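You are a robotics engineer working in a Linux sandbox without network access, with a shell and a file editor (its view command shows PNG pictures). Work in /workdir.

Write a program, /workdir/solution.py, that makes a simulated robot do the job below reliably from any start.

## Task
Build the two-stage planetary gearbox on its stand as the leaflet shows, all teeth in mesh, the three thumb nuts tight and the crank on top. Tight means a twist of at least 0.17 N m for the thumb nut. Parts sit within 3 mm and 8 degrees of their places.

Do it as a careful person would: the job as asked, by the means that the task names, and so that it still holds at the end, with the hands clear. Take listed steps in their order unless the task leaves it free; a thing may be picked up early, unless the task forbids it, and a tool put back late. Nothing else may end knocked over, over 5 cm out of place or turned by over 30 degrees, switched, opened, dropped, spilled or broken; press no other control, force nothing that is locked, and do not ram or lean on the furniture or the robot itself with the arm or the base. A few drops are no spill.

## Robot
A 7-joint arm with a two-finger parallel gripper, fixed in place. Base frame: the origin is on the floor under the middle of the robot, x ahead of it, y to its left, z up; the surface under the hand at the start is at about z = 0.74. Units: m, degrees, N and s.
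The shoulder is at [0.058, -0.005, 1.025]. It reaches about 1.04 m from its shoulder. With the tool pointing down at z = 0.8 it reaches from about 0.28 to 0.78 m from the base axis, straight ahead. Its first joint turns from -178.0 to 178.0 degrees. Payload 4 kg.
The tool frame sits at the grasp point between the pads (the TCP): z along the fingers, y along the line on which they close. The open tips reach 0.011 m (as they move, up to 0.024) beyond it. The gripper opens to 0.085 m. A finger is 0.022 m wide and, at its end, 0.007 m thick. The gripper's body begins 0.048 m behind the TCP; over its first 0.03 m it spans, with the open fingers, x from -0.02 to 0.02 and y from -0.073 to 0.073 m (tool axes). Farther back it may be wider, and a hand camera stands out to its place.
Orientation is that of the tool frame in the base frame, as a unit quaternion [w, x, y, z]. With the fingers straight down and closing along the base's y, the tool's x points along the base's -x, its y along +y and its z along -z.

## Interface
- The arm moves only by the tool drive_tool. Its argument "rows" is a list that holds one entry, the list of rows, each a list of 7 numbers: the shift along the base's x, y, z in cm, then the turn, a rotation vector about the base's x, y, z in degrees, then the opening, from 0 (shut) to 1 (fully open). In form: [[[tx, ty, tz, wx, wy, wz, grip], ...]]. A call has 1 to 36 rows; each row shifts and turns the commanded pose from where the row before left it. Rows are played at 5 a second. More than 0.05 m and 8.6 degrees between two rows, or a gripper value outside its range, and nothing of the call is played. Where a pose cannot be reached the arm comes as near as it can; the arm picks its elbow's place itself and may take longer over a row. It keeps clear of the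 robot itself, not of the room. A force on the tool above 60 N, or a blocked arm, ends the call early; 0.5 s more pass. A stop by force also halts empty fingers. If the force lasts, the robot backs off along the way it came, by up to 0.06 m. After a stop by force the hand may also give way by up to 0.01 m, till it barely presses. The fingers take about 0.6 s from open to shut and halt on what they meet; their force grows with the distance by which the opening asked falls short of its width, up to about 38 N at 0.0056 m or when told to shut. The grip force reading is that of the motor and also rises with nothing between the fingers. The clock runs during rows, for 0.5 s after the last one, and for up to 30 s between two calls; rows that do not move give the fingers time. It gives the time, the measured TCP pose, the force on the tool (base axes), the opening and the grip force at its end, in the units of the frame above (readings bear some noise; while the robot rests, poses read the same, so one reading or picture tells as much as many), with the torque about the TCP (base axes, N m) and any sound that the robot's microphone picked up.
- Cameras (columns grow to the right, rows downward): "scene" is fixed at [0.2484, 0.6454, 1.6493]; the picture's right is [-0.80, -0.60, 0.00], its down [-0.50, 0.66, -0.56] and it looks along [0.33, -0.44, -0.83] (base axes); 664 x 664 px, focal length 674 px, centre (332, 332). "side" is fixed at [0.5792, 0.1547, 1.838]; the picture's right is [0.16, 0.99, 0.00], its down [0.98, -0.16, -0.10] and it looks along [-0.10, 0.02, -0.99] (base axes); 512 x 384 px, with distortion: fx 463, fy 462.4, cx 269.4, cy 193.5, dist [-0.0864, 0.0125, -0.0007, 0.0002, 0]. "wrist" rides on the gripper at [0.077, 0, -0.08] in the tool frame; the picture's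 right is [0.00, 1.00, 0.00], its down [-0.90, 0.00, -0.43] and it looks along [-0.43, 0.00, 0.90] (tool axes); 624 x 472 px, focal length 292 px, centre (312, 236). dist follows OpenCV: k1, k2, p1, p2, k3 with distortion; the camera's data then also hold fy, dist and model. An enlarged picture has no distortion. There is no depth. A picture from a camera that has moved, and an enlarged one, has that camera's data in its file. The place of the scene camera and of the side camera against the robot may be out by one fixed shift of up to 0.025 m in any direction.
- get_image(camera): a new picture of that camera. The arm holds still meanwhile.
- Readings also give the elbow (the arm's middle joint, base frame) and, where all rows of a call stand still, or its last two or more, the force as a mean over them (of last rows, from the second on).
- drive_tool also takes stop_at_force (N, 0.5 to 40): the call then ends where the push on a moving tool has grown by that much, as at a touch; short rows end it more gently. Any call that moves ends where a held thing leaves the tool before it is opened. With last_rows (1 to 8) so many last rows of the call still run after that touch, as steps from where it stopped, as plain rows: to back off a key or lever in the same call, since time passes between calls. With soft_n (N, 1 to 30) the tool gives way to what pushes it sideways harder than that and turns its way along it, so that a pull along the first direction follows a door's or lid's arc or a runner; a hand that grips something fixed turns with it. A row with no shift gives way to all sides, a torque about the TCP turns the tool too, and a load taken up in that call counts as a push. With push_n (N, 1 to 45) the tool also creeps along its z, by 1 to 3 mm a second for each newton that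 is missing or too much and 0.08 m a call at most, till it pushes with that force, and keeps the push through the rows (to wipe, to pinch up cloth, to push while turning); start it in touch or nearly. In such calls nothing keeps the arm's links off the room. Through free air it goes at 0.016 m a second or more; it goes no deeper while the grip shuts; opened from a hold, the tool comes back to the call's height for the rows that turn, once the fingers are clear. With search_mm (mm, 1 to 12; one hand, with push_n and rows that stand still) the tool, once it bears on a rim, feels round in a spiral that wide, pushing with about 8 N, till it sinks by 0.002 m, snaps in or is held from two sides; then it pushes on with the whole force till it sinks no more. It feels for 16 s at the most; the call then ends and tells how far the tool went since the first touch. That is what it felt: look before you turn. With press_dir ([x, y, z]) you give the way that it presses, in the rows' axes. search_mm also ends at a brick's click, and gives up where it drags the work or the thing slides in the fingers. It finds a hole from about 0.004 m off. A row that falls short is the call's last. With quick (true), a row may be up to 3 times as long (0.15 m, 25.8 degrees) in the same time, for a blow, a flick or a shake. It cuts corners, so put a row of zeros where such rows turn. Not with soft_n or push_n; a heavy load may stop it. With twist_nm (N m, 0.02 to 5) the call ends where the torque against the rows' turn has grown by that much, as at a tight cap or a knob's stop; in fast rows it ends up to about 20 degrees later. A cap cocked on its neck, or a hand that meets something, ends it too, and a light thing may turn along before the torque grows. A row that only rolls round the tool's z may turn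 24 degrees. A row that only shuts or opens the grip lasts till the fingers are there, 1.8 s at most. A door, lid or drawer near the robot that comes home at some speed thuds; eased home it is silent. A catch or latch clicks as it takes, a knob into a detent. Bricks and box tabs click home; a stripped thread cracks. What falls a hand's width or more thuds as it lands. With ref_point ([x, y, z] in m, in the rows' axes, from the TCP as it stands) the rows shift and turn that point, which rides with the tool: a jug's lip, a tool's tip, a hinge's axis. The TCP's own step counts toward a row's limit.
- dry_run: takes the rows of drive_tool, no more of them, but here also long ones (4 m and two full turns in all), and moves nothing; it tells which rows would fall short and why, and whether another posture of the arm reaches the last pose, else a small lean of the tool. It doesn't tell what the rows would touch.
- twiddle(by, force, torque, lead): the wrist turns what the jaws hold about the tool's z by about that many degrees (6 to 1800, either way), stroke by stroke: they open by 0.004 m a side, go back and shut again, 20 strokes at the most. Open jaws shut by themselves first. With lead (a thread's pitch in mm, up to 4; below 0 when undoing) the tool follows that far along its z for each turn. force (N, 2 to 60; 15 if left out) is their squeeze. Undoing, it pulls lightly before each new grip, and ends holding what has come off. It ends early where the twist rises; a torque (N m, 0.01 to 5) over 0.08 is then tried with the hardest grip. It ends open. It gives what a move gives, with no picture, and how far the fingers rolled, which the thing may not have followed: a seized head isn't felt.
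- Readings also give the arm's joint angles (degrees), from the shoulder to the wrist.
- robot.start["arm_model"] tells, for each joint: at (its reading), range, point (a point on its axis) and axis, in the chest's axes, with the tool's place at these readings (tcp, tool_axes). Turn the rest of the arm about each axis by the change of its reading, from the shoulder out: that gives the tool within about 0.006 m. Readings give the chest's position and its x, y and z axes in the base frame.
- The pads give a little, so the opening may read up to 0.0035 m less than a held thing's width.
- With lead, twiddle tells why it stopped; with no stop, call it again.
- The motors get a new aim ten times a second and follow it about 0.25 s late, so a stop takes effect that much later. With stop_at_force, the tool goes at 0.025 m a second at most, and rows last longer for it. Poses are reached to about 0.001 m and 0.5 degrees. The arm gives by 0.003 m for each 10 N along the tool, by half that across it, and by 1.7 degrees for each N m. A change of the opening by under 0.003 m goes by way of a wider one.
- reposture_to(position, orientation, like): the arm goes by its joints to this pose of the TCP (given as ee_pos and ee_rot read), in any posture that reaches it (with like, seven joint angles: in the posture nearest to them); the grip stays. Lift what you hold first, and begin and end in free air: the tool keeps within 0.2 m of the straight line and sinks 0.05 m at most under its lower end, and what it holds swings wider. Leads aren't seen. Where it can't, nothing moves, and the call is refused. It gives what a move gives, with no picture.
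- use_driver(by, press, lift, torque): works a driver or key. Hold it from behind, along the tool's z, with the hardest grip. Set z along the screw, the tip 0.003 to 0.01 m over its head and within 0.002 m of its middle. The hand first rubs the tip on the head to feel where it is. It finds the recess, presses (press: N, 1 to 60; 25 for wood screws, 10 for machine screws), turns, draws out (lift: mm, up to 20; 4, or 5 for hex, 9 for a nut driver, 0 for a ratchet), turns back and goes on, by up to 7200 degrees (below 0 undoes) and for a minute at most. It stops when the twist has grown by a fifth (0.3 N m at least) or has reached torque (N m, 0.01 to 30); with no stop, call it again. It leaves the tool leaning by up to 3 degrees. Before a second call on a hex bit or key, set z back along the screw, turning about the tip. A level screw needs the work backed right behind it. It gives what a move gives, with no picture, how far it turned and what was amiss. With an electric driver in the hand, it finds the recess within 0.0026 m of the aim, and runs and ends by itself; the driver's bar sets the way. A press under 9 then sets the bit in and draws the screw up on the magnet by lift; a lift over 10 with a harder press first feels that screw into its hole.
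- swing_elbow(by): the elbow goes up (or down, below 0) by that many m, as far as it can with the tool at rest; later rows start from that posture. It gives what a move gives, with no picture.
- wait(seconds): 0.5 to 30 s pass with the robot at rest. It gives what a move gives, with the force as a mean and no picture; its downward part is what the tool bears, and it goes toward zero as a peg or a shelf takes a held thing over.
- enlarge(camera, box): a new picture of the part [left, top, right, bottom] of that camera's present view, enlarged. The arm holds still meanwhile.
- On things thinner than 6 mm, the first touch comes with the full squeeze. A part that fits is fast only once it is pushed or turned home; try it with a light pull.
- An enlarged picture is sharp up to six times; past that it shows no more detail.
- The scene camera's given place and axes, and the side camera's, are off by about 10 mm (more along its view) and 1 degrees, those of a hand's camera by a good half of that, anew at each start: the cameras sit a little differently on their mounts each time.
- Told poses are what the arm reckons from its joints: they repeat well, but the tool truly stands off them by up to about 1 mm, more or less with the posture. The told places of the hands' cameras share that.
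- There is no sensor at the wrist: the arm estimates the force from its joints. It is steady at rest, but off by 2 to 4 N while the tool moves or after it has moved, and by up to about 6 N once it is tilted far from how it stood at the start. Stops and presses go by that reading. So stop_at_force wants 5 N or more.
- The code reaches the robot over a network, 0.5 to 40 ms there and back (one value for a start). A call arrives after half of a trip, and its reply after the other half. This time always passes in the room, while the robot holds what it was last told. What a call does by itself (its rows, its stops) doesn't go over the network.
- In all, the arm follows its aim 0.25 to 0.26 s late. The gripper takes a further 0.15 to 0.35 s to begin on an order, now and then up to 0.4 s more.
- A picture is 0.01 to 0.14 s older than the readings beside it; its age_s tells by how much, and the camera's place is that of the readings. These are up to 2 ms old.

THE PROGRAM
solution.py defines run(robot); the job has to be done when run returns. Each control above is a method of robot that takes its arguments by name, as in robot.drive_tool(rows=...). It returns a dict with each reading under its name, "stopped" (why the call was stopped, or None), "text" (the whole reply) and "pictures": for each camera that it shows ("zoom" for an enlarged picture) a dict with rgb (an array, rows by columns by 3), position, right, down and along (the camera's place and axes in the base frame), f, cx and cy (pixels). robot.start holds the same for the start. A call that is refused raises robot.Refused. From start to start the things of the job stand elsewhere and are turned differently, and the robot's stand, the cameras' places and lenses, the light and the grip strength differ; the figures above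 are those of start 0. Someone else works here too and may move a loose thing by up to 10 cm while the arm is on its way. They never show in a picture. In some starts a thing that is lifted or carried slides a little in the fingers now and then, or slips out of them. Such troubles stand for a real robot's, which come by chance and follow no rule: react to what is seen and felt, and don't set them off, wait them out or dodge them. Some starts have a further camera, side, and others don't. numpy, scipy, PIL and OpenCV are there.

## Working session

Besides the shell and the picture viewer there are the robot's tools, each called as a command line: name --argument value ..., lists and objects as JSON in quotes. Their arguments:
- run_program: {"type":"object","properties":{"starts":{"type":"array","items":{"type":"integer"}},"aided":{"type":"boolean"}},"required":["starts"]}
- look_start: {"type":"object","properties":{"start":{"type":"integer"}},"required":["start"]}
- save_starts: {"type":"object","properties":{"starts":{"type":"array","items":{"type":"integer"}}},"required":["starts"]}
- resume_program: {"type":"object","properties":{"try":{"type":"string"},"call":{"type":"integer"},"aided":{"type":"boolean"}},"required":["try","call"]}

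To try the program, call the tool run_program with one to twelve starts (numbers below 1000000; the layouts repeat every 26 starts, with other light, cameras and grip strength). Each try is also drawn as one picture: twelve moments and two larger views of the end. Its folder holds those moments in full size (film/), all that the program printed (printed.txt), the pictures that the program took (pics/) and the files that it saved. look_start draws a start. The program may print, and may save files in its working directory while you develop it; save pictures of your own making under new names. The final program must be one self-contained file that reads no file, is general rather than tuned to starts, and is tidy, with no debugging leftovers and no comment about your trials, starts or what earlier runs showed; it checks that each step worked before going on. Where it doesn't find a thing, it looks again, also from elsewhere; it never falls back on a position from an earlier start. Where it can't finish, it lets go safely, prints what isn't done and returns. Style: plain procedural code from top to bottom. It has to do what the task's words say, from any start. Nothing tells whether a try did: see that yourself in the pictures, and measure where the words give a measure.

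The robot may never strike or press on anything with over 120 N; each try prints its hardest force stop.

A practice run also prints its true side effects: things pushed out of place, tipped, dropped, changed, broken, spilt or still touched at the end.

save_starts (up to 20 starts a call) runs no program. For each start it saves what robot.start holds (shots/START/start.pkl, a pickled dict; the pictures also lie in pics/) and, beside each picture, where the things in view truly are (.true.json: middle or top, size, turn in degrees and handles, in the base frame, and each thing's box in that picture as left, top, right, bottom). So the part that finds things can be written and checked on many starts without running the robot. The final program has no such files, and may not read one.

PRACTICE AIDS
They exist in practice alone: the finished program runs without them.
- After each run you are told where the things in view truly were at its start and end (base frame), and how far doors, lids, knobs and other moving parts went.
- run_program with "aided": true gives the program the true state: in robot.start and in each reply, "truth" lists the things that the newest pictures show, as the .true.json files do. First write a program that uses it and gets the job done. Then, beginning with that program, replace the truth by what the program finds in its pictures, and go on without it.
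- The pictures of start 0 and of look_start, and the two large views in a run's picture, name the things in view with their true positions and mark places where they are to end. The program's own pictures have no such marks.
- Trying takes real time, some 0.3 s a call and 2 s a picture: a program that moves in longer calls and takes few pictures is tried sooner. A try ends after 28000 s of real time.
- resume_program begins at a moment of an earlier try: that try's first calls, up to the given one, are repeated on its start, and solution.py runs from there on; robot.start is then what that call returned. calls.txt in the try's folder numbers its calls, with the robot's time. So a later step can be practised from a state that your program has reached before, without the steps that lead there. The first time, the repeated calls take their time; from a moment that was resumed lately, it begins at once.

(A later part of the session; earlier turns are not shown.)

run_program --starts '[0,1,2,3,4,5]'

```text
start 0: the program ran to its end; ended at 1350 s after 469 calls; force stops 0; side effects: none; picture: runs/011_start0/film.png
truly, at the start (base frame, m): planet gear middle [0.752, 0.423, 0.75], turned 27.0 degrees; planet gear middle [0.648, 0.568, 0.75], turned -42.0 degrees; planet gear middle [0.715, 0.522, 0.75], turned -15.0 degrees; planet carrier middle [0.41, 0.347, 0.752], turned -123.0 degrees; sun gear middle [0.583, 0.486, 0.755], turned 174.0 degrees; ring gear middle [0.602, 0.372, 0.745], turned -99.0 degrees; planet gear middle [0.677, -0.183, 0.75], turned 79.0 degrees; planet gear middle [0.521, -0.264, 0.75], turned 128.0 degrees; planet gear middle [0.712, -0.111, 0.75], turned 61.0 degrees; planet carrier middle [0.449, -0.048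, 0.752], turned 11.0 degrees; sun gear middle [0.38, -0.152, 0.755], turned 46.0 degrees; ring gear middle [0.588, -0.044, 0.745], turned -87.0 degrees; spacer middle [0.485, 0.291, 0.75], turned 9.0 degrees; spacer middle [0.492, 0.377, 0.75], turned 100.0 degrees; spacer middle [0.594, 0.057, 0.75], turned 35.0 degrees; crank middle [0.446, 0.513, 0.757], turned -155.0 degrees
truly, at the end (base frame, m): planet gear middle [0.58, 0.144, 0.811], turned 14.0 degrees; planet gear middle [0.535, 0.17, 0.811], turned -74.0 degrees; planet gear middle [0.58, 0.196, 0.811], turned 47.0 degrees; planet carrier middle [0.568, 0.176, 0.805], turned 149.0 degrees; sun gear middle [0.565, 0.17, 0.816], turned 149.0 degrees; ring gear middle [0.559, 0.161, 0.806], turned 150.0 degrees; planet gear middle [0.536, 0.17, 0.781], turned 136.0 degrees; planet gear middle [0.58, 0.196, 0.781], turned -164.0 degrees; planet gear middle [0.58, 0.144, 0.781], turned 75.0 degrees; planet carrier middle [0.569, 0.164, 0.775], turned 30.0 degrees; sun gear middle [0.565, 0.17, 0.786], turned 90.0 degrees; ring gear middle [0.576, 0.17, 0.776], turned -90.0 degrees; spacer middle [0.531, 0.229, 0.791], turned 26.0 degrees; spacer middle [0.633, 0.171, 0.791], turned 72.0 degrees; spacer middle [0.531, 0.112, 0.791], turned 29.0 degrees; crank middle [0.565, 0.167, 0.839], turned -90.0 degrees
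The gearbox is built.

start 1: the program ran to its end; ended at 233 s after 119 calls; force stops 0; side effects: none; picture: runs/011_start1/film.png
truly, at the start (base frame, m): planet gear middle [0.32, 0.751, 0.75], turned -22.0 degrees; planet gear middle [0.003, 0.558, 0.75], turned -158.0 degrees; planet gear middle [0.242, 0.729, 0.75], turned 78.0 degrees; planet carrier middle [0.16, 0.404, 0.752], turned -24.0 degrees; sun gear middle [0.095, 0.485, 0.755], turned 60.0 degrees; ring gear middle [0.28, 0.519, 0.745], turned -123.0 degrees; planet gear middle [0.744, 0.237, 0.75], turned 15.0 degrees; planet gear middle [0.653, 0.036, 0.75], turned 62.0 degrees; planet gear middle [0.657, 0.125, 0.75], turned -48.0 degrees; planet carrier middle [0.417, 0.135, 0.752], turned -118.0 degrees; sun gear middle [0.595, 0.013, 0.755], turned -152.0 degrees; ring gear middle [0.555, 0.255, 0.745], turned -145.0 degrees; spacer middle [0.25, 0.35, 0.75], turned -4.0 degrees; spacer middle [0.514, 0.144, 0.75], turned -41.0 degrees; spacer middle [0.458, 0.05, 0.75], turned 53.0 degrees; crank middle [0.12, 0.589, 0.757], turned -172.0 degrees
truly, at the end (base frame, m): planet gear middle [0.32, 0.751, 0.75], turned -22.0 degrees; planet gear middle [0.003, 0.558, 0.75], turned -158.0 degrees; planet gear middle [0.242, 0.729, 0.75], turned 78.0 degrees; planet carrier middle [0.16, 0.404, 0.752], turned -24.0 degrees; sun gear middle [0.095, 0.485, 0.755], turned 60.0 degrees; ring gear middle [0.28, 0.519, 0.745], turned -123.0 degrees; planet gear middle [0.744, 0.237, 0.75], turned 15.0 degrees; planet gear middle [0.653, 0.036, 0.75], turned 62.0 degrees; planet gear middle [0.657, 0.125, 0.75], turned -48.0 degrees; planet carrier middle [0.553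, 0.263, 0.755], turned -108.0 degrees; sun gear middle [0.595, 0.013, 0.755], turned -152.0 degrees; ring gear middle [0.555, 0.255, 0.745], turned -145.0 degrees; spacer middle [0.25, 0.35, 0.75], turned -4.0 degrees; spacer middle [0.514, 0.144, 0.75], turned -41.0 degrees; spacer middle [0.458, 0.05, 0.75], turned 53.0 degrees; crank middle [0.12, 0.589, 0.757], turned -172.0 degrees
Not done: carrier, ring, planet, planet, planet, sun, spacer, spacer, spacer, carrier, ring, planet, planet, planet, sun, nut, nut, nut, crank

start 2: the program ran to its end; ended at 628 s after 354 calls; force stops 0; side effects: none; picture: runs/011_start2/film.png
truly, at the start (base frame, m): planet gear middle [0.628, 0.592, 0.75], turned -113.0 degrees; planet gear middle [0.481, 0.456, 0.75], turned -8.0 degrees; planet gear middle [0.724, 0.444, 0.75], turned -164.0 degrees; planet carrier middle [0.455, 0.372, 0.752], turned -143.0 degrees; sun gear middle [0.49, 0.195, 0.755], turned 15.0 degrees; ring gear middle [0.595, 0.367, 0.745], turned 86.0 degrees; planet gear middle [0.752, -0.134, 0.75], turned -125.0 degrees; planet gear middle [0.759, -0.212, 0.75], turned -80.0 degrees; planet gear middle [0.57, -0.303, 0.75], turned -71.0 degrees; planet carrier middle [0.473, -0.084, 0.752], turned 72.0 degrees; sun gear middle [0.529, -0.182, 0.755], turned 31.0 degrees; ring gear middle [0.632, -0.062, 0.745], turned -94.0 degrees; spacer middle [0.476, 0.012, 0.75], turned 1.0 degrees; spacer middle [0.42, 0.256, 0.75], turned 19.0 degrees; spacer middle [0.535, -0.071, 0.75], turned -169.0 degrees; crank middle [0.567, 0.499, 0.757], turned -29.0 degrees
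truly, at the end (base frame, m): planet gear middle [0.628, 0.592, 0.75], turned -113.0 degrees; planet gear middle [0.582, 0.003, 0.758], turned -63.0 degrees; planet gear middle [0.724, 0.444, 0.75], turned -164.0 degrees; planet carrier middle [0.455, 0.372, 0.752], turned -143.0 degrees; sun gear middle [0.613, 0.003, 0.763], turned 11.0 degrees; ring gear middle [0.595, 0.367, 0.745], turned 86.0 degrees; planet gear middle [0.807, -0.139, 0.75], turned -125.0 degrees; planet gear middle [0.626, -0.026, 0.758], turned -122.0 degrees; planet gear middle [0.629, 0.027, 0.758], turned 29.0 degrees; planet carrier middle [0.616, 0.008, 0.752], turned 147.0 degrees; sun gear middle [0.597, -0.021, 0.763], turned 57.0 degrees; ring gear middle [0.625, 0.17, 0.776], turned -90.0 degrees; spacer middle [0.476, 0.012, 0.75], turned 1.0 degrees; spacer middle [0.42, 0.256, 0.75], turned 19.0 degrees; spacer middle [0.535, -0.071, 0.75], turned -169.0 degrees; crank middle [0.567, 0.499, 0.757], turned -29.0 degrees
Not done: sun, spacer, spacer, spacer, carrier, ring, planet, planet, planet, sun, nut, nut, nut, crank

start 3: the program ran to its end; ended at 1205 s after 427 calls; force stops 0; side effects: none; picture: runs/011_start3/film.png
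truly, at the start (base frame, m): planet gear middle [0.738, 0.291, 0.75], turned -9.0 degrees; planet gear middle [0.606, 0.293, 0.75], turned 168.0 degrees; planet gear middle [0.675, 0.303, 0.75], turned -32.0 degrees; planet carrier middle [0.432, 0.116, 0.752], turned -107.0 degrees; sun gear middle [0.513, 0.361, 0.755], turned 93.0 degrees; ring gear middle [0.565, 0.149, 0.745], turned 88.0 degrees; planet gear middle [0.475, -0.371, 0.75], turned 26.0 degrees; planet gear middle [0.477, -0.449, 0.75], turned 138.0 degrees; planet gear middle [0.585, -0.399, 0.75], turned 121.0 degrees; planet carrier middle [0.402, -0.232, 0.752], turned -100.0 degrees; sun gear middle [0.677, -0.331, 0.755], turned 116.0 degrees; ring gear middle [0.545, -0.213, 0.745], turned -84.0 degrees; spacer middle [0.493, 0.26, 0.75], turned -67.0 degrees; spacer middle [0.662, 0.237, 0.75], turned -110.0 degrees; spacer middle [0.4, -0.003, 0.75], turned -153.0 degrees; crank middle [0.434, 0.313, 0.757], turned -53.0 degrees
truly, at the end (base frame, m): planet gear middle [0.58, -0.056, 0.811], turned -46.0 degrees; planet gear middle [0.58, -0.056, 0.781], turned 77.0 degrees; planet gear middle [0.535, -0.031, 0.811], turned -74.0 degrees; planet carrier middle [0.569, -0.024, 0.805], turned 151.0 degrees; sun gear middle [0.565, -0.03, 0.786], turned 29.0 degrees; ring gear middle [0.56, -0.04, 0.806], turned 150.0 degrees; planet gear middle [0.58, -0.004, 0.811], turned 105.0 degrees; planet gear middle [0.535, -0.03, 0.781], turned -105.0 degrees; planet gear middle [0.581, -0.004, 0.781], turned 106.0 degrees; planet carrier middle [0.558, -0.03, 0.775], turned -91.0 degrees; sun gear middle [0.565, -0.03, 0.816], turned 149.0 degrees; ring gear middle [0.576, -0.03, 0.776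], turned -90.0 degrees; spacer middle [0.633, -0.03, 0.791], turned -103.0 degrees; spacer middle [0.53, -0.089, 0.791], turned -56.0 degrees; spacer middle [0.531, 0.029, 0.791], turned 149.0 degrees; crank middle [0.565, -0.034, 0.839], turned -91.0 degrees
The gearbox is built.

start 4: the program ran to its end; ended at 533 s after 293 calls; force stops 0; side effects: none; picture: runs/011_start4/film.png
truly, at the start (base frame, m): planet gear middle [0.403, 0.202, 0.75], turned 28.0 degrees; planet gear middle [0.759, 0.289, 0.75], turned 64.0 degrees; planet gear middle [0.56, 0.412, 0.75], turned 74.0 degrees; planet carrier middle [0.383, 0.294, 0.752], turned -155.0 degrees; sun gear middle [0.703, 0.418, 0.755], turned -61.0 degrees; ring gear middle [0.573, 0.29, 0.745], turned -87.0 degrees; planet gear middle [0.572, -0.277, 0.75], turned 99.0 degrees; planet gear middle [0.467, -0.35, 0.75], turned 24.0 degrees; planet gear middle [0.689, -0.289, 0.75], turned -30.0 degrees; planet carrier middle [0.413, -0.154, 0.752], turned -165.0 degrees; sun gear middle [0.487, -0.264, 0.755], turned -176.0 degrees; ring gear middle [0.567, -0.092, 0.745], turned 69.0 degrees; spacer middle [0.467, 0.328, 0.75], turned 51.0 degrees; spacer middle [0.436, -0.08, 0.75], turned 125.0 degrees; spacer middle [0.516, 0.183, 0.75], turned 118.0 degrees; crank middle [0.411, 0.456, 0.757], turned -132.0 degrees
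truly, at the end (base frame, m): planet gear middle [0.403, 0.202, 0.75], turned 28.0 degrees; planet gear middle [0.759, 0.289, 0.75], turned 64.0 degrees; planet gear middle [0.56, 0.412, 0.75], turned 74.0 degrees; planet carrier middle [0.569, 0.077, 0.805], turned 149.0 degrees; sun gear middle [0.703, 0.418, 0.755], turned -61.0 degrees; ring gear middle [0.576, 0.07, 0.776], turned -90.0 degrees; planet gear middle [0.535, 0.07, 0.781], turned 107.0 degrees; planet gear middle [0.581, 0.044, 0.781], turned 15.0 degrees; planet gear middle [0.58, 0.096, 0.781], turned 44.0 degrees; planet carrier middle [0.558, 0.07, 0.775], turned -90.0 degrees; sun gear middle [0.565, 0.07, 0.786], turned -151.0 degrees; ring gear middle [0.567, -0.092, 0.745], turned 69.0 degrees; spacer middle [0.531, 0.13, 0.791], turned -38.0 degrees; spacer middle [0.633, 0.071, 0.791], turned 137.0 degrees; spacer middle [0.531, 0.012, 0.791], turned 26.0 degrees; crank middle [0.411, 0.456, 0.757], turned -132.0 degrees
Not done: ring, planet, planet, planet, sun, nut, nut, nut, crank

start 5: the program ran to its end; ended at 1239 s after 470 calls; force stops 0; side effects: none; picture: runs/011_start5/film.png
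truly, at the start (base frame, m): planet gear middle [0.568, -0.044, 0.75], turned -23.0 degrees; planet gear middle [0.679, -0.273, 0.75], turned 102.0 degrees; planet gear middle [0.683, -0.169, 0.75], turned -26.0 degrees; planet carrier middle [0.307, -0.29, 0.752], turned 50.0 degrees; sun gear middle [0.782, -0.269, 0.755], turned -119.0 degrees; ring gear middle [0.528, -0.279, 0.745], turned -134.0 degrees; planet gear middle [0.087, -0.633, 0.75], turned 133.0 degrees; planet gear middle [0.012, -0.69, 0.75], turned -128.0 degrees; planet gear middle [0.14, -0.67, 0.75], turned 30.0 degrees; planet carrier middle [0.116, -0.49, 0.752], turned 74.0 degrees; sun gear middle [0.203, -0.806, 0.755], turned -126.0 degrees; ring gear middle [0.219, -0.593, 0.745], turned -135.0 degrees; spacer middle [0.465, -0.077, 0.75], turned -83.0 degrees; spacer middle [0.629, -0.23, 0.75], turned -31.0 degrees; spacer middle [0.528, -0.005, 0.75], turned 24.0 degrees; crank middle [0.529, -0.122, 0.757], turned -33.0 degrees
truly, at the end (base frame, m): planet gear middle [0.408, -0.413, 0.811], turned -2.0 degrees; planet gear middle [0.358, -0.4, 0.811], turned 61.0 degrees; planet gear middle [0.371, -0.45, 0.781], turned -119.0 degrees; planet carrier middle [0.377, -0.428, 0.805], turned -15.0 degrees; sun gear middle [0.379, -0.421, 0.786], turned -135.0 degrees; ring gear middle [0.386, -0.429, 0.776], turned -135.0 degrees; planet gear middle [0.371, -0.45, 0.811], turned 120.0 degrees; planet gear middle [0.357, -0.4, 0.781], turned -119.0 degrees; planet gear middle [0.408, -0.413, 0.781], turned 121.0 degrees; planet carrier middle [0.386, -0.419, 0.775], turned 105.0 degrees; sun gear middle [0.378, -0.421, 0.816], turned -75.0 degrees; ring gear middle [0.386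, -0.429, 0.806], turned -135.0 degrees; spacer middle [0.396, -0.355, 0.791], turned 179.0 degrees; spacer middle [0.426, -0.469, 0.791], turned -78.0 degrees; spacer middle [0.313, -0.439, 0.791], turned 35.0 degrees; crank middle [0.376, -0.424, 0.839], turned -136.0 degrees
The gearbox is built.
```

```bash
cd /workdir && for s in 0 1 2 3 4 5; do grep CHECKP runs/011_start$s/log.txt | tail -1; done; grep -v 'fit spot\|fit cal' runs/011_start1/log.txt | sed 's/  */ /g' | cut -c1-220 | sed -n '12,75p'
```

```text
[468 1346.6] CHECKPOINT crank real 1901 cpu 78
[68 143.8] CHECKPOINT survey real 212 cpu 64
[141 235.6] CHECKPOINT planet real 305 cpu 40
[426 1202.5] CHECKPOINT crank real 1670 cpu 78
[244 430.9] CHECKPOINT carrier real 529 cpu 87
[469 1236.4] CHECKPOINT crank real 1714 cpu 89
[20 35.9] fit leaflet leaflet 1.0 [528.9 453.29 741.42] yaw 45.47 lean [ 0.1 -1.03]
[20 35.9] travel 1 room 55.0 wanted 18
[22 37.8] travel 1 room 55.0 wanted 18
[24 42.1] travel 1 room 55.0 wanted 18
[26 45.4] travel 1 room 55.0 wanted 18
[28 50.3] travel 1 room 55.0 wanted 18
[30 55.7] travel 1 room 55.0 wanted 18
[32 60.5] travel 1 room 55.0 wanted 18
[34 65.5] travel 1 room 55.0 wanted 18
[36 68.7] travel 1 room 55.0 wanted 18
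[38 75.0] travel 1 room 55.0 wanted 18
[40 79.4] travel 1 room 55.0 wanted 18
[42 83.5] travel 1 room 55.0 wanted 18
[44 88.1] travel 1 room 55.0 wanted 18
[46 92.9] travel 1 room 55.0 wanted 18
[48 97.9] travel 1 room 55.0 wanted 18
[50 101.8] travel 1 room 55.0 wanted 18
[52 105.5] travel 1 room 55.0 wanted 18
[54 110.7] travel 1 room 55.0 wanted 18
[56 114.9] travel 1 room 55.0 wanted 18
[58 118.9] travel 1 room 55.0 wanted 18
[60 123.0] travel 1 room 55.0 wanted 18
[62 128.2] travel 1 room 55.0 wanted 18
[64 134.1] travel 1 room 55.0 wanted 18
[66 138.8] travel 1 room 55.0 wanted 18
[68 143.8] survey {'carrier': 1, 'ring': 1, 'planet': 6, 'sun': 2, 'spacer': 4, 'nut': 3, 'crank': 1}
[68 143.8] CHECKPOINT survey real 212 cpu 64
[68 143.8] PICK carrier [-172.28 -176.85 -22.96] tilt 0 gap 24 room 30.79 cost 1.79
[68 143.8] travel 1 room 45.1 wanted 18
[70 150.4] fit close carrier 0.9 [424.2 129.89 739.92] yaw 32.03 lean [ 0. -0.]
[70 150.4] moved [-0.03 -0.1 0.71] level 0.66
[72 154.3] at grip [-0.4 -0.32 0.3 ] [ 0.03 -0.11 0.13]
[73 155.8] gripped 14.1 [1.0, 2.8, 0.3]
[74 157.8] PLACE carrier room 0.52 roll 56.75 heading 60.13
[74 157.8] travel 3 room 23.0 wanted 18
[78 162.7] free 0.88 [-0.95 0.16 -2.36] [ 0.05 -3.31 0.09]
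[78 162.7] fit held carrier 0.88 [-25.09 0.16 -28.29] yaw -0.04 lean [ 0.08 -3.2 ]
[78 162.7] in hand [-0.95 0.16 -2.36] [ 0.05 -3.31 0.09]
[79 163.7] set aside at [ 15. -180. -22.9]
[79 163.7] travel 3 room 20.6 wanted 18
[82 167.9] free 0.85 [ 0.49 -1.49 -0.19] [-0.36 -0.15 0.14]
[82 167.9] fit held carrier 0.84 [-24.45 -1.28 -28.32] yaw 0.12 lean [-0.14 -3.37]
[82 167.9] in hand [ 0.65 -1.45 -0.03] [-0.23 -0.17 0.15]
[84 169.5] ! drive_tool {'stop_at_force': 6} stopped in row 4: the force on the tool changed by as much as was asked; the commanded pose now lies on the row's line, as far along as the tool got [0.5787, 0.2784, 0.7758] [
[86 174.4] PICK carrier [ 15. -180. -22.9] tilt 0 gap 24 room 30.85 cost 0.41
[86 174.4] travel 1 room 40.0 wanted 18
[88 175.4] fit close carrier 0.39 [558.17 257.08 739.22] yaw 42.03 lean [ 0. -0.]
[88 175.4] moved [-0.79 -3.03 -0.05] level -0.05
[88 175.4] travel 1 room 55.0 wanted 18
[90 177.4] PICK carrier [ 16.49 -182.01 -22.62] tilt 0 gap 24 room 31.13 cost 0.71
[90 177.4] travel 1 room 40.0 wanted 18
[92 182.4] fit close carrier 0.5 [560.48 259.36 740.62] yaw 41.95 lean [0. 0.]
[92 182.4] moved [-0.95 -0.39 1.08] level 1.36
[92 182.4] travel 1 room 55.0 wanted 18
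[94 184.5] PICK carrier [ 16.09 -181.8 -22.72] tilt 0 gap 24 room 31.03 cost 0.71
[94 184.5] travel 1 room 40.0 wanted 18
[96 189.6] fit close carrier 0.51 [560.77 259.29 740.42] yaw 41.9 lean [ 0. -0.]
[96 189.6] moved [-0.23 -0.32 0.97] level 1.15
[96 189.6] travel 1 room 55.0 wanted 18
[98 191.6] PICK carrier [ 16.01 -181.92 -22.63] tilt 0 gap 24 room 31.12 cost 0.72
[98 191.6] travel 1 room 40.0 wanted 18
[100 196.7] fit close carrier 0.5 [560.6 259.23 740.07] yaw 41.83 lean [-0. -0.]
[100 196.7] moved [-0.43 -0.24 0.53] level 0.8
[100 196.7] travel 1 room 55.0 wanted 18
```

```bash
cd /workdir && grep -v 'fit spot\|fit cal\|travel' runs/011_start2/log.txt | sed 's/  */ /g' | cut -c1-220 | sed -n '3,50p'; echo; grep -v 'fit spot\|fit cal' runs/011_start4/log.txt | sed 's/  */ /g' | cut -c1-220 | grep -A28 'CHECKPOINT carrier' | tail -29
```

```text
[20 34.4] fit leaflet leaflet 1.0 [743.19 139.02 741.77] yaw -1.6 lean [-0. -0.75]
[36 66.9] survey {'carrier': 2, 'ring': 2, 'planet': 6, 'sun': 2, 'spacer': 3, 'nut': 3, 'crank': 1}
[36 66.9] CHECKPOINT survey real 112 cpu 27
[36 66.9] PICK carrier [-149.59 -252.15 -22.88] tilt 0 gap 24 room 21.65 cost 1.18
[38 74.1] fit close carrier 0.96 [466.08 -82.21 739.4 ] yaw -18.05 lean [0. 0.01]
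[38 74.1] moved [-0.91 0.65 -0.29] level -0.26
[40 78.0] at grip [-0. 0.42 -0.08] [ 0.1 -0.13 -0.01]
[41 79.5] gripped 13.9 [0.0, -0.2, 0.1]
[42 81.4] PLACE carrier room -0.09 roll 41.68 heading 59.99
[46 86.5] free 0.9 [-0.96 -1.31 0.57] [-0.18 0.09 0.08]
[46 86.5] fit held carrier 0.9 [-26.01 -1.25 -25.5 ] yaw 0.12 lean [-0.18 0.27]
[46 86.5] in hand [-1.47 -1.25 0.06] [-0.04 0.18 0.12]
[46 86.5] fit base stand 0.94 [615.8 169.74 762.58] yaw 0.2 lean [0. 0.]
[46 86.5] stand off [ 0.02 -0.02 0.02]
[47 88.2] above [-0.4 0.23 73.49] [-0.17 -0.06 0.04] phase 0.0 [-1.1, 1.9, 1.1]
[49 95.0] down [-0.8 -0.17 -0.31] [-0.27 -0.11 0.04] [-1.3, 0.6, 1.7] [-0.11, -0.19, 0.06]
[52 98.7] fit base stand 0.96 [615.94 169.68 762.57] yaw 0.18 lean [-0. -0.]
[52 98.7] stand off [ 0.16 -0.08 0.01]
[52 98.7] fit built carrier 0.96 [616.12 170.27 763.08] yaw 60.21 lean [ 0.01 -0.04]
[52 98.7] SEATED carrier 0.96 [0.35 0.51 0.52] lean 0.04
[52 98.7] fit follow carrier 0.96 [616. 170.07 762.6 ] yaw 60.23 lean [-0.04 -0.02]
[52 98.7] turned 0.05 0.05
[52 98.7] CHECKPOINT carrier real 148 cpu 28
[52 98.7] PICK ring [ 6.27 -231.57 -22.77] tilt 0 gap 24.6 room 31.0 cost 1.38
[56 104.5] fit close ring 0.92 [622.58 -61.83 740.3 ] yaw -4.3 lean [-0.01 -0.01]
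[56 104.5] moved [-0.19 -0.04 0.51] level 0.64
[58 108.2] at grip [ 0.36 -0.18 0.43] [ 0. 0.11 -0.05]
[59 109.7] gripped 15.0 [0.4, 2.0, 2.2]
[60 111.6] PLACE ring room -5.09 roll -12.03 heading -0.05
[64 117.1] free 0.9 [ 0.45 -0.56 -0.31] [-0.12 -0.05 0.02]
[64 117.1] fit held ring 0.9 [ 0.15 49.03 -26.21] yaw 0.09 lean [-0.24 -0.13]
[64 117.1] in hand [ 0.51 -0.67 -0.11] [-0.25 -0.02 0.04]
[64 117.1] fit base stand 0.95 [615.93 169.85 762.67] yaw 0.19 lean [-0. 0.]
[64 117.1] stand off [0.16 0.09 0.11]
[65 118.9] above [ 0.28 -0.6 55.53] [ 0.1 -0.25 0.25] phase 0.0 [-0.8, 2.3, 0.1]
[67 124.5] down [0.18 0.3 1.13] [-0.01 -0.13 -0.32] [-0.9, 0.5, 2.4] [-0.15, -0.1, 0.18]
[70 127.9] fit base stand 0.91 [615.89 170.02 762.98] yaw 0.2 lean [-0. 0.]
[70 127.9] stand off [0.11 0.26 0.42]
[70 127.9] fit built ring 0.94 [615.65 169.79 771.02] yaw 0.48 lean [-0.04 -0.08]
[70 127.9] SEATED ring 0.94 [-0.12 0.03 0.46] lean 0.09
[70 127.9] fit follow ring 0.93 [615.53 169.91 770.66] yaw 0.48 lean [ 0.05 -0. ]
[70 127.9] turned 0.3 0.05
[70 127.9] CHECKPOINT ring real 184 cpu 31
[70 127.9] PICK planet [ -46.13 -472.75 -23.08] tilt 0 gap 25 room 41.72 cost 0.4
[72 131.5] fit close planet 0.89 [ 570.66 -302.87 739.62] yaw -11.13 lean [-0. 0.]
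[72 131.5] moved [-0.47 0.26 0.14] level -0.04
[74 134.8] at grip [-0.05 0.57 0.31] [-0.25 -0.03 0.01]
[75 136.3] gripped 14.3 [-0.3, 0.5, 1.8]

[113 218.7] at grip [-0.12 0.78 -0.51] [-0.08 0.24 -0.14]
[114 220.2] gripped 14.5 [0.9, 0.6, -0.3]
--
[244 430.9] CHECKPOINT carrier real 529 cpu 87
[244 430.9] travel 1 room 24.3 wanted 18
[246 433.5] travel 1 room 55.0 wanted 18
[248 437.7] travel 1 room 55.0 wanted 18
[250 440.8] travel 1 room 55.0 wanted 18
[252 444.1] travel 1 room 55.0 wanted 18
[254 448.7] travel 1 room 55.0 wanted 18
[256 453.7] travel 1 room 55.0 wanted 18
[258 458.1] travel 1 room 55.0 wanted 18
[260 460.9] travel 1 room 55.0 wanted 18
[262 466.1] travel 1 room 55.0 wanted 18
[264 470.3] travel 1 room 55.0 wanted 18
[266 474.2] travel 1 room 55.0 wanted 18
[268 477.6] travel 1 room 55.0 wanted 18
[270 482.4] travel 1 room 55.0 wanted 18
[272 487.7] travel 1 room 55.0 wanted 18
[274 490.9] travel 1 room 55.0 wanted 18
[276 494.2] travel 1 room 55.0 wanted 18
[278 498.5] travel 1 room 55.0 wanted 18
[280 502.8] travel 1 room 55.0 wanted 18
[282 505.5] travel 1 room 55.0 wanted 18
[284 509.1] travel 1 room 55.0 wanted 18
[286 514.5] travel 1 room 55.0 wanted 18
[288 518.8] travel 1 room 55.0 wanted 18
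[290 523.0] travel 1 room 55.0 wanted 18
[292 527.6] travel 1 room 55.0 wanted 18
```

```bash
cd /workdir; ls; wc -l src/*; cat mk.py; cat off.py
```

```text
base.py
e1.py
e2.py
e3.py
lib.py
mk.py
mont.py
off.py
pics
runs
shots
solution.py
src
start0
t1.py
t2.py
t3.py
t4.py
t5.py
tmp
vis.py
  208 src/a_geom.py
  212 src/b_vision.py
  265 src/c_motion.py
  219 src/d_find.py
   52 src/dev.py
  216 src/e_handle.py
  179 src/f_build.py
   40 src/w_run.py
   19 src/x_acc.py
   24 src/x_build.py
   56 src/x_nut.py
   15 src/x_survey.py
 1505 total
import sys,re,base64
# usage: mk.py final | mk.py dev main.py [checkpoint]
import glob
parts=sorted(glob.glob('src/[a-w]_*.py'))
src=''.join(open(f).read() for f in parts)
if sys.argv[1]=='final':
    src=''.join(l for l in src.splitlines(True) if not l.rstrip().endswith('# DEV'))
    src=src.rstrip()+'\n'
else:
    src+=open('src/dev.py').read()
    src+='\nRESUME = %r\n'%(base64.b64encode(open(sys.argv[3],'rb').read()) if len(sys.argv)>3 else None)
    if len(sys.argv)>2 and sys.argv[2]!='-': src+=open('src/'+sys.argv[2]).read()
open('solution.py' if sys.argv[1]!='lib' else 'lib.py','w').write(src)
# offline helpers
from lib import *
import lib, glob, json
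from PIL import Image
models.update({kind: make_model(solids) for kind, solids in shapes().items()})
lib.log = lambda *a: print(*[round(float(x), 2) if isinstance(x, (float, np.floating)) else x for x in a]) if lib.VERBOSE else None
lib.VERBOSE = False
_fit = lib.dev_fit
lib.dev_fit = lambda *a, **k: None
_idx = {}
def load(run, n, state=True):
    d = pickle.load(open(f'{run}/v{n:04d}.pkl', 'rb'))
    if run not in _idx:
        _idx[run] = [(f, json.load(open(f))) for f in sorted(glob.glob(f'{run}/pics/*.json')) if 'true' not in f]
    p = d['pic']
    def dist(j):
        j = j[1]
        return np.abs(np.array(j['position']) - p['position']).sum() * 100 + abs(j['f'] - p['f']) / 100 + abs(j['cx'] - p['cx']) / 100 + abs(j['cy'] - p['cy']) / 100 + abs(j.get('time_s', d['reading']['time_s']) - d['reading']['time_s'])
    f = min(_idx[run], key=dist)[0]
    pic = dict(p, rgb=np.array(Image.open(f[:-5] + '.png').convert('RGB')))
    arm.clear(); arm.update(d['arm'], reading=d['reading']); arm['lens'] = dict(arm['lens'], rgb=np.zeros((472, 624, 3), np.float32))
    if state: cell.clear(); cell.update(d['cell'])
    view = make_view(pic); view['told'] = view['pose']; view['pose'] = chain(view['told'], arm['mount'])
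    view['fingers'] = finger_depths(view, width()); view['n'] = n; view['file'] = f[:-5] + '.png'
    return view
def views(run):
    return [int(f[-8:-4]) for f in sorted(glob.glob(f'{run}/v*.pkl'))]
NAMES = {'planet gear': 'planet', 'sun gear': 'sun', 'planet carrier': 'carrier', 'ring gear': 'ring', 'spacer': 'spacer', 'crank': 'crank'}
def truth(s):
    return [(NAMES[t['name']], np.array(t['centre']) * 1000, t['yaw']) for t in json.load(open(f'shots/{s % 26}/pics/000_scene.true.json'))['things'] if t['name'] in NAMES]
```

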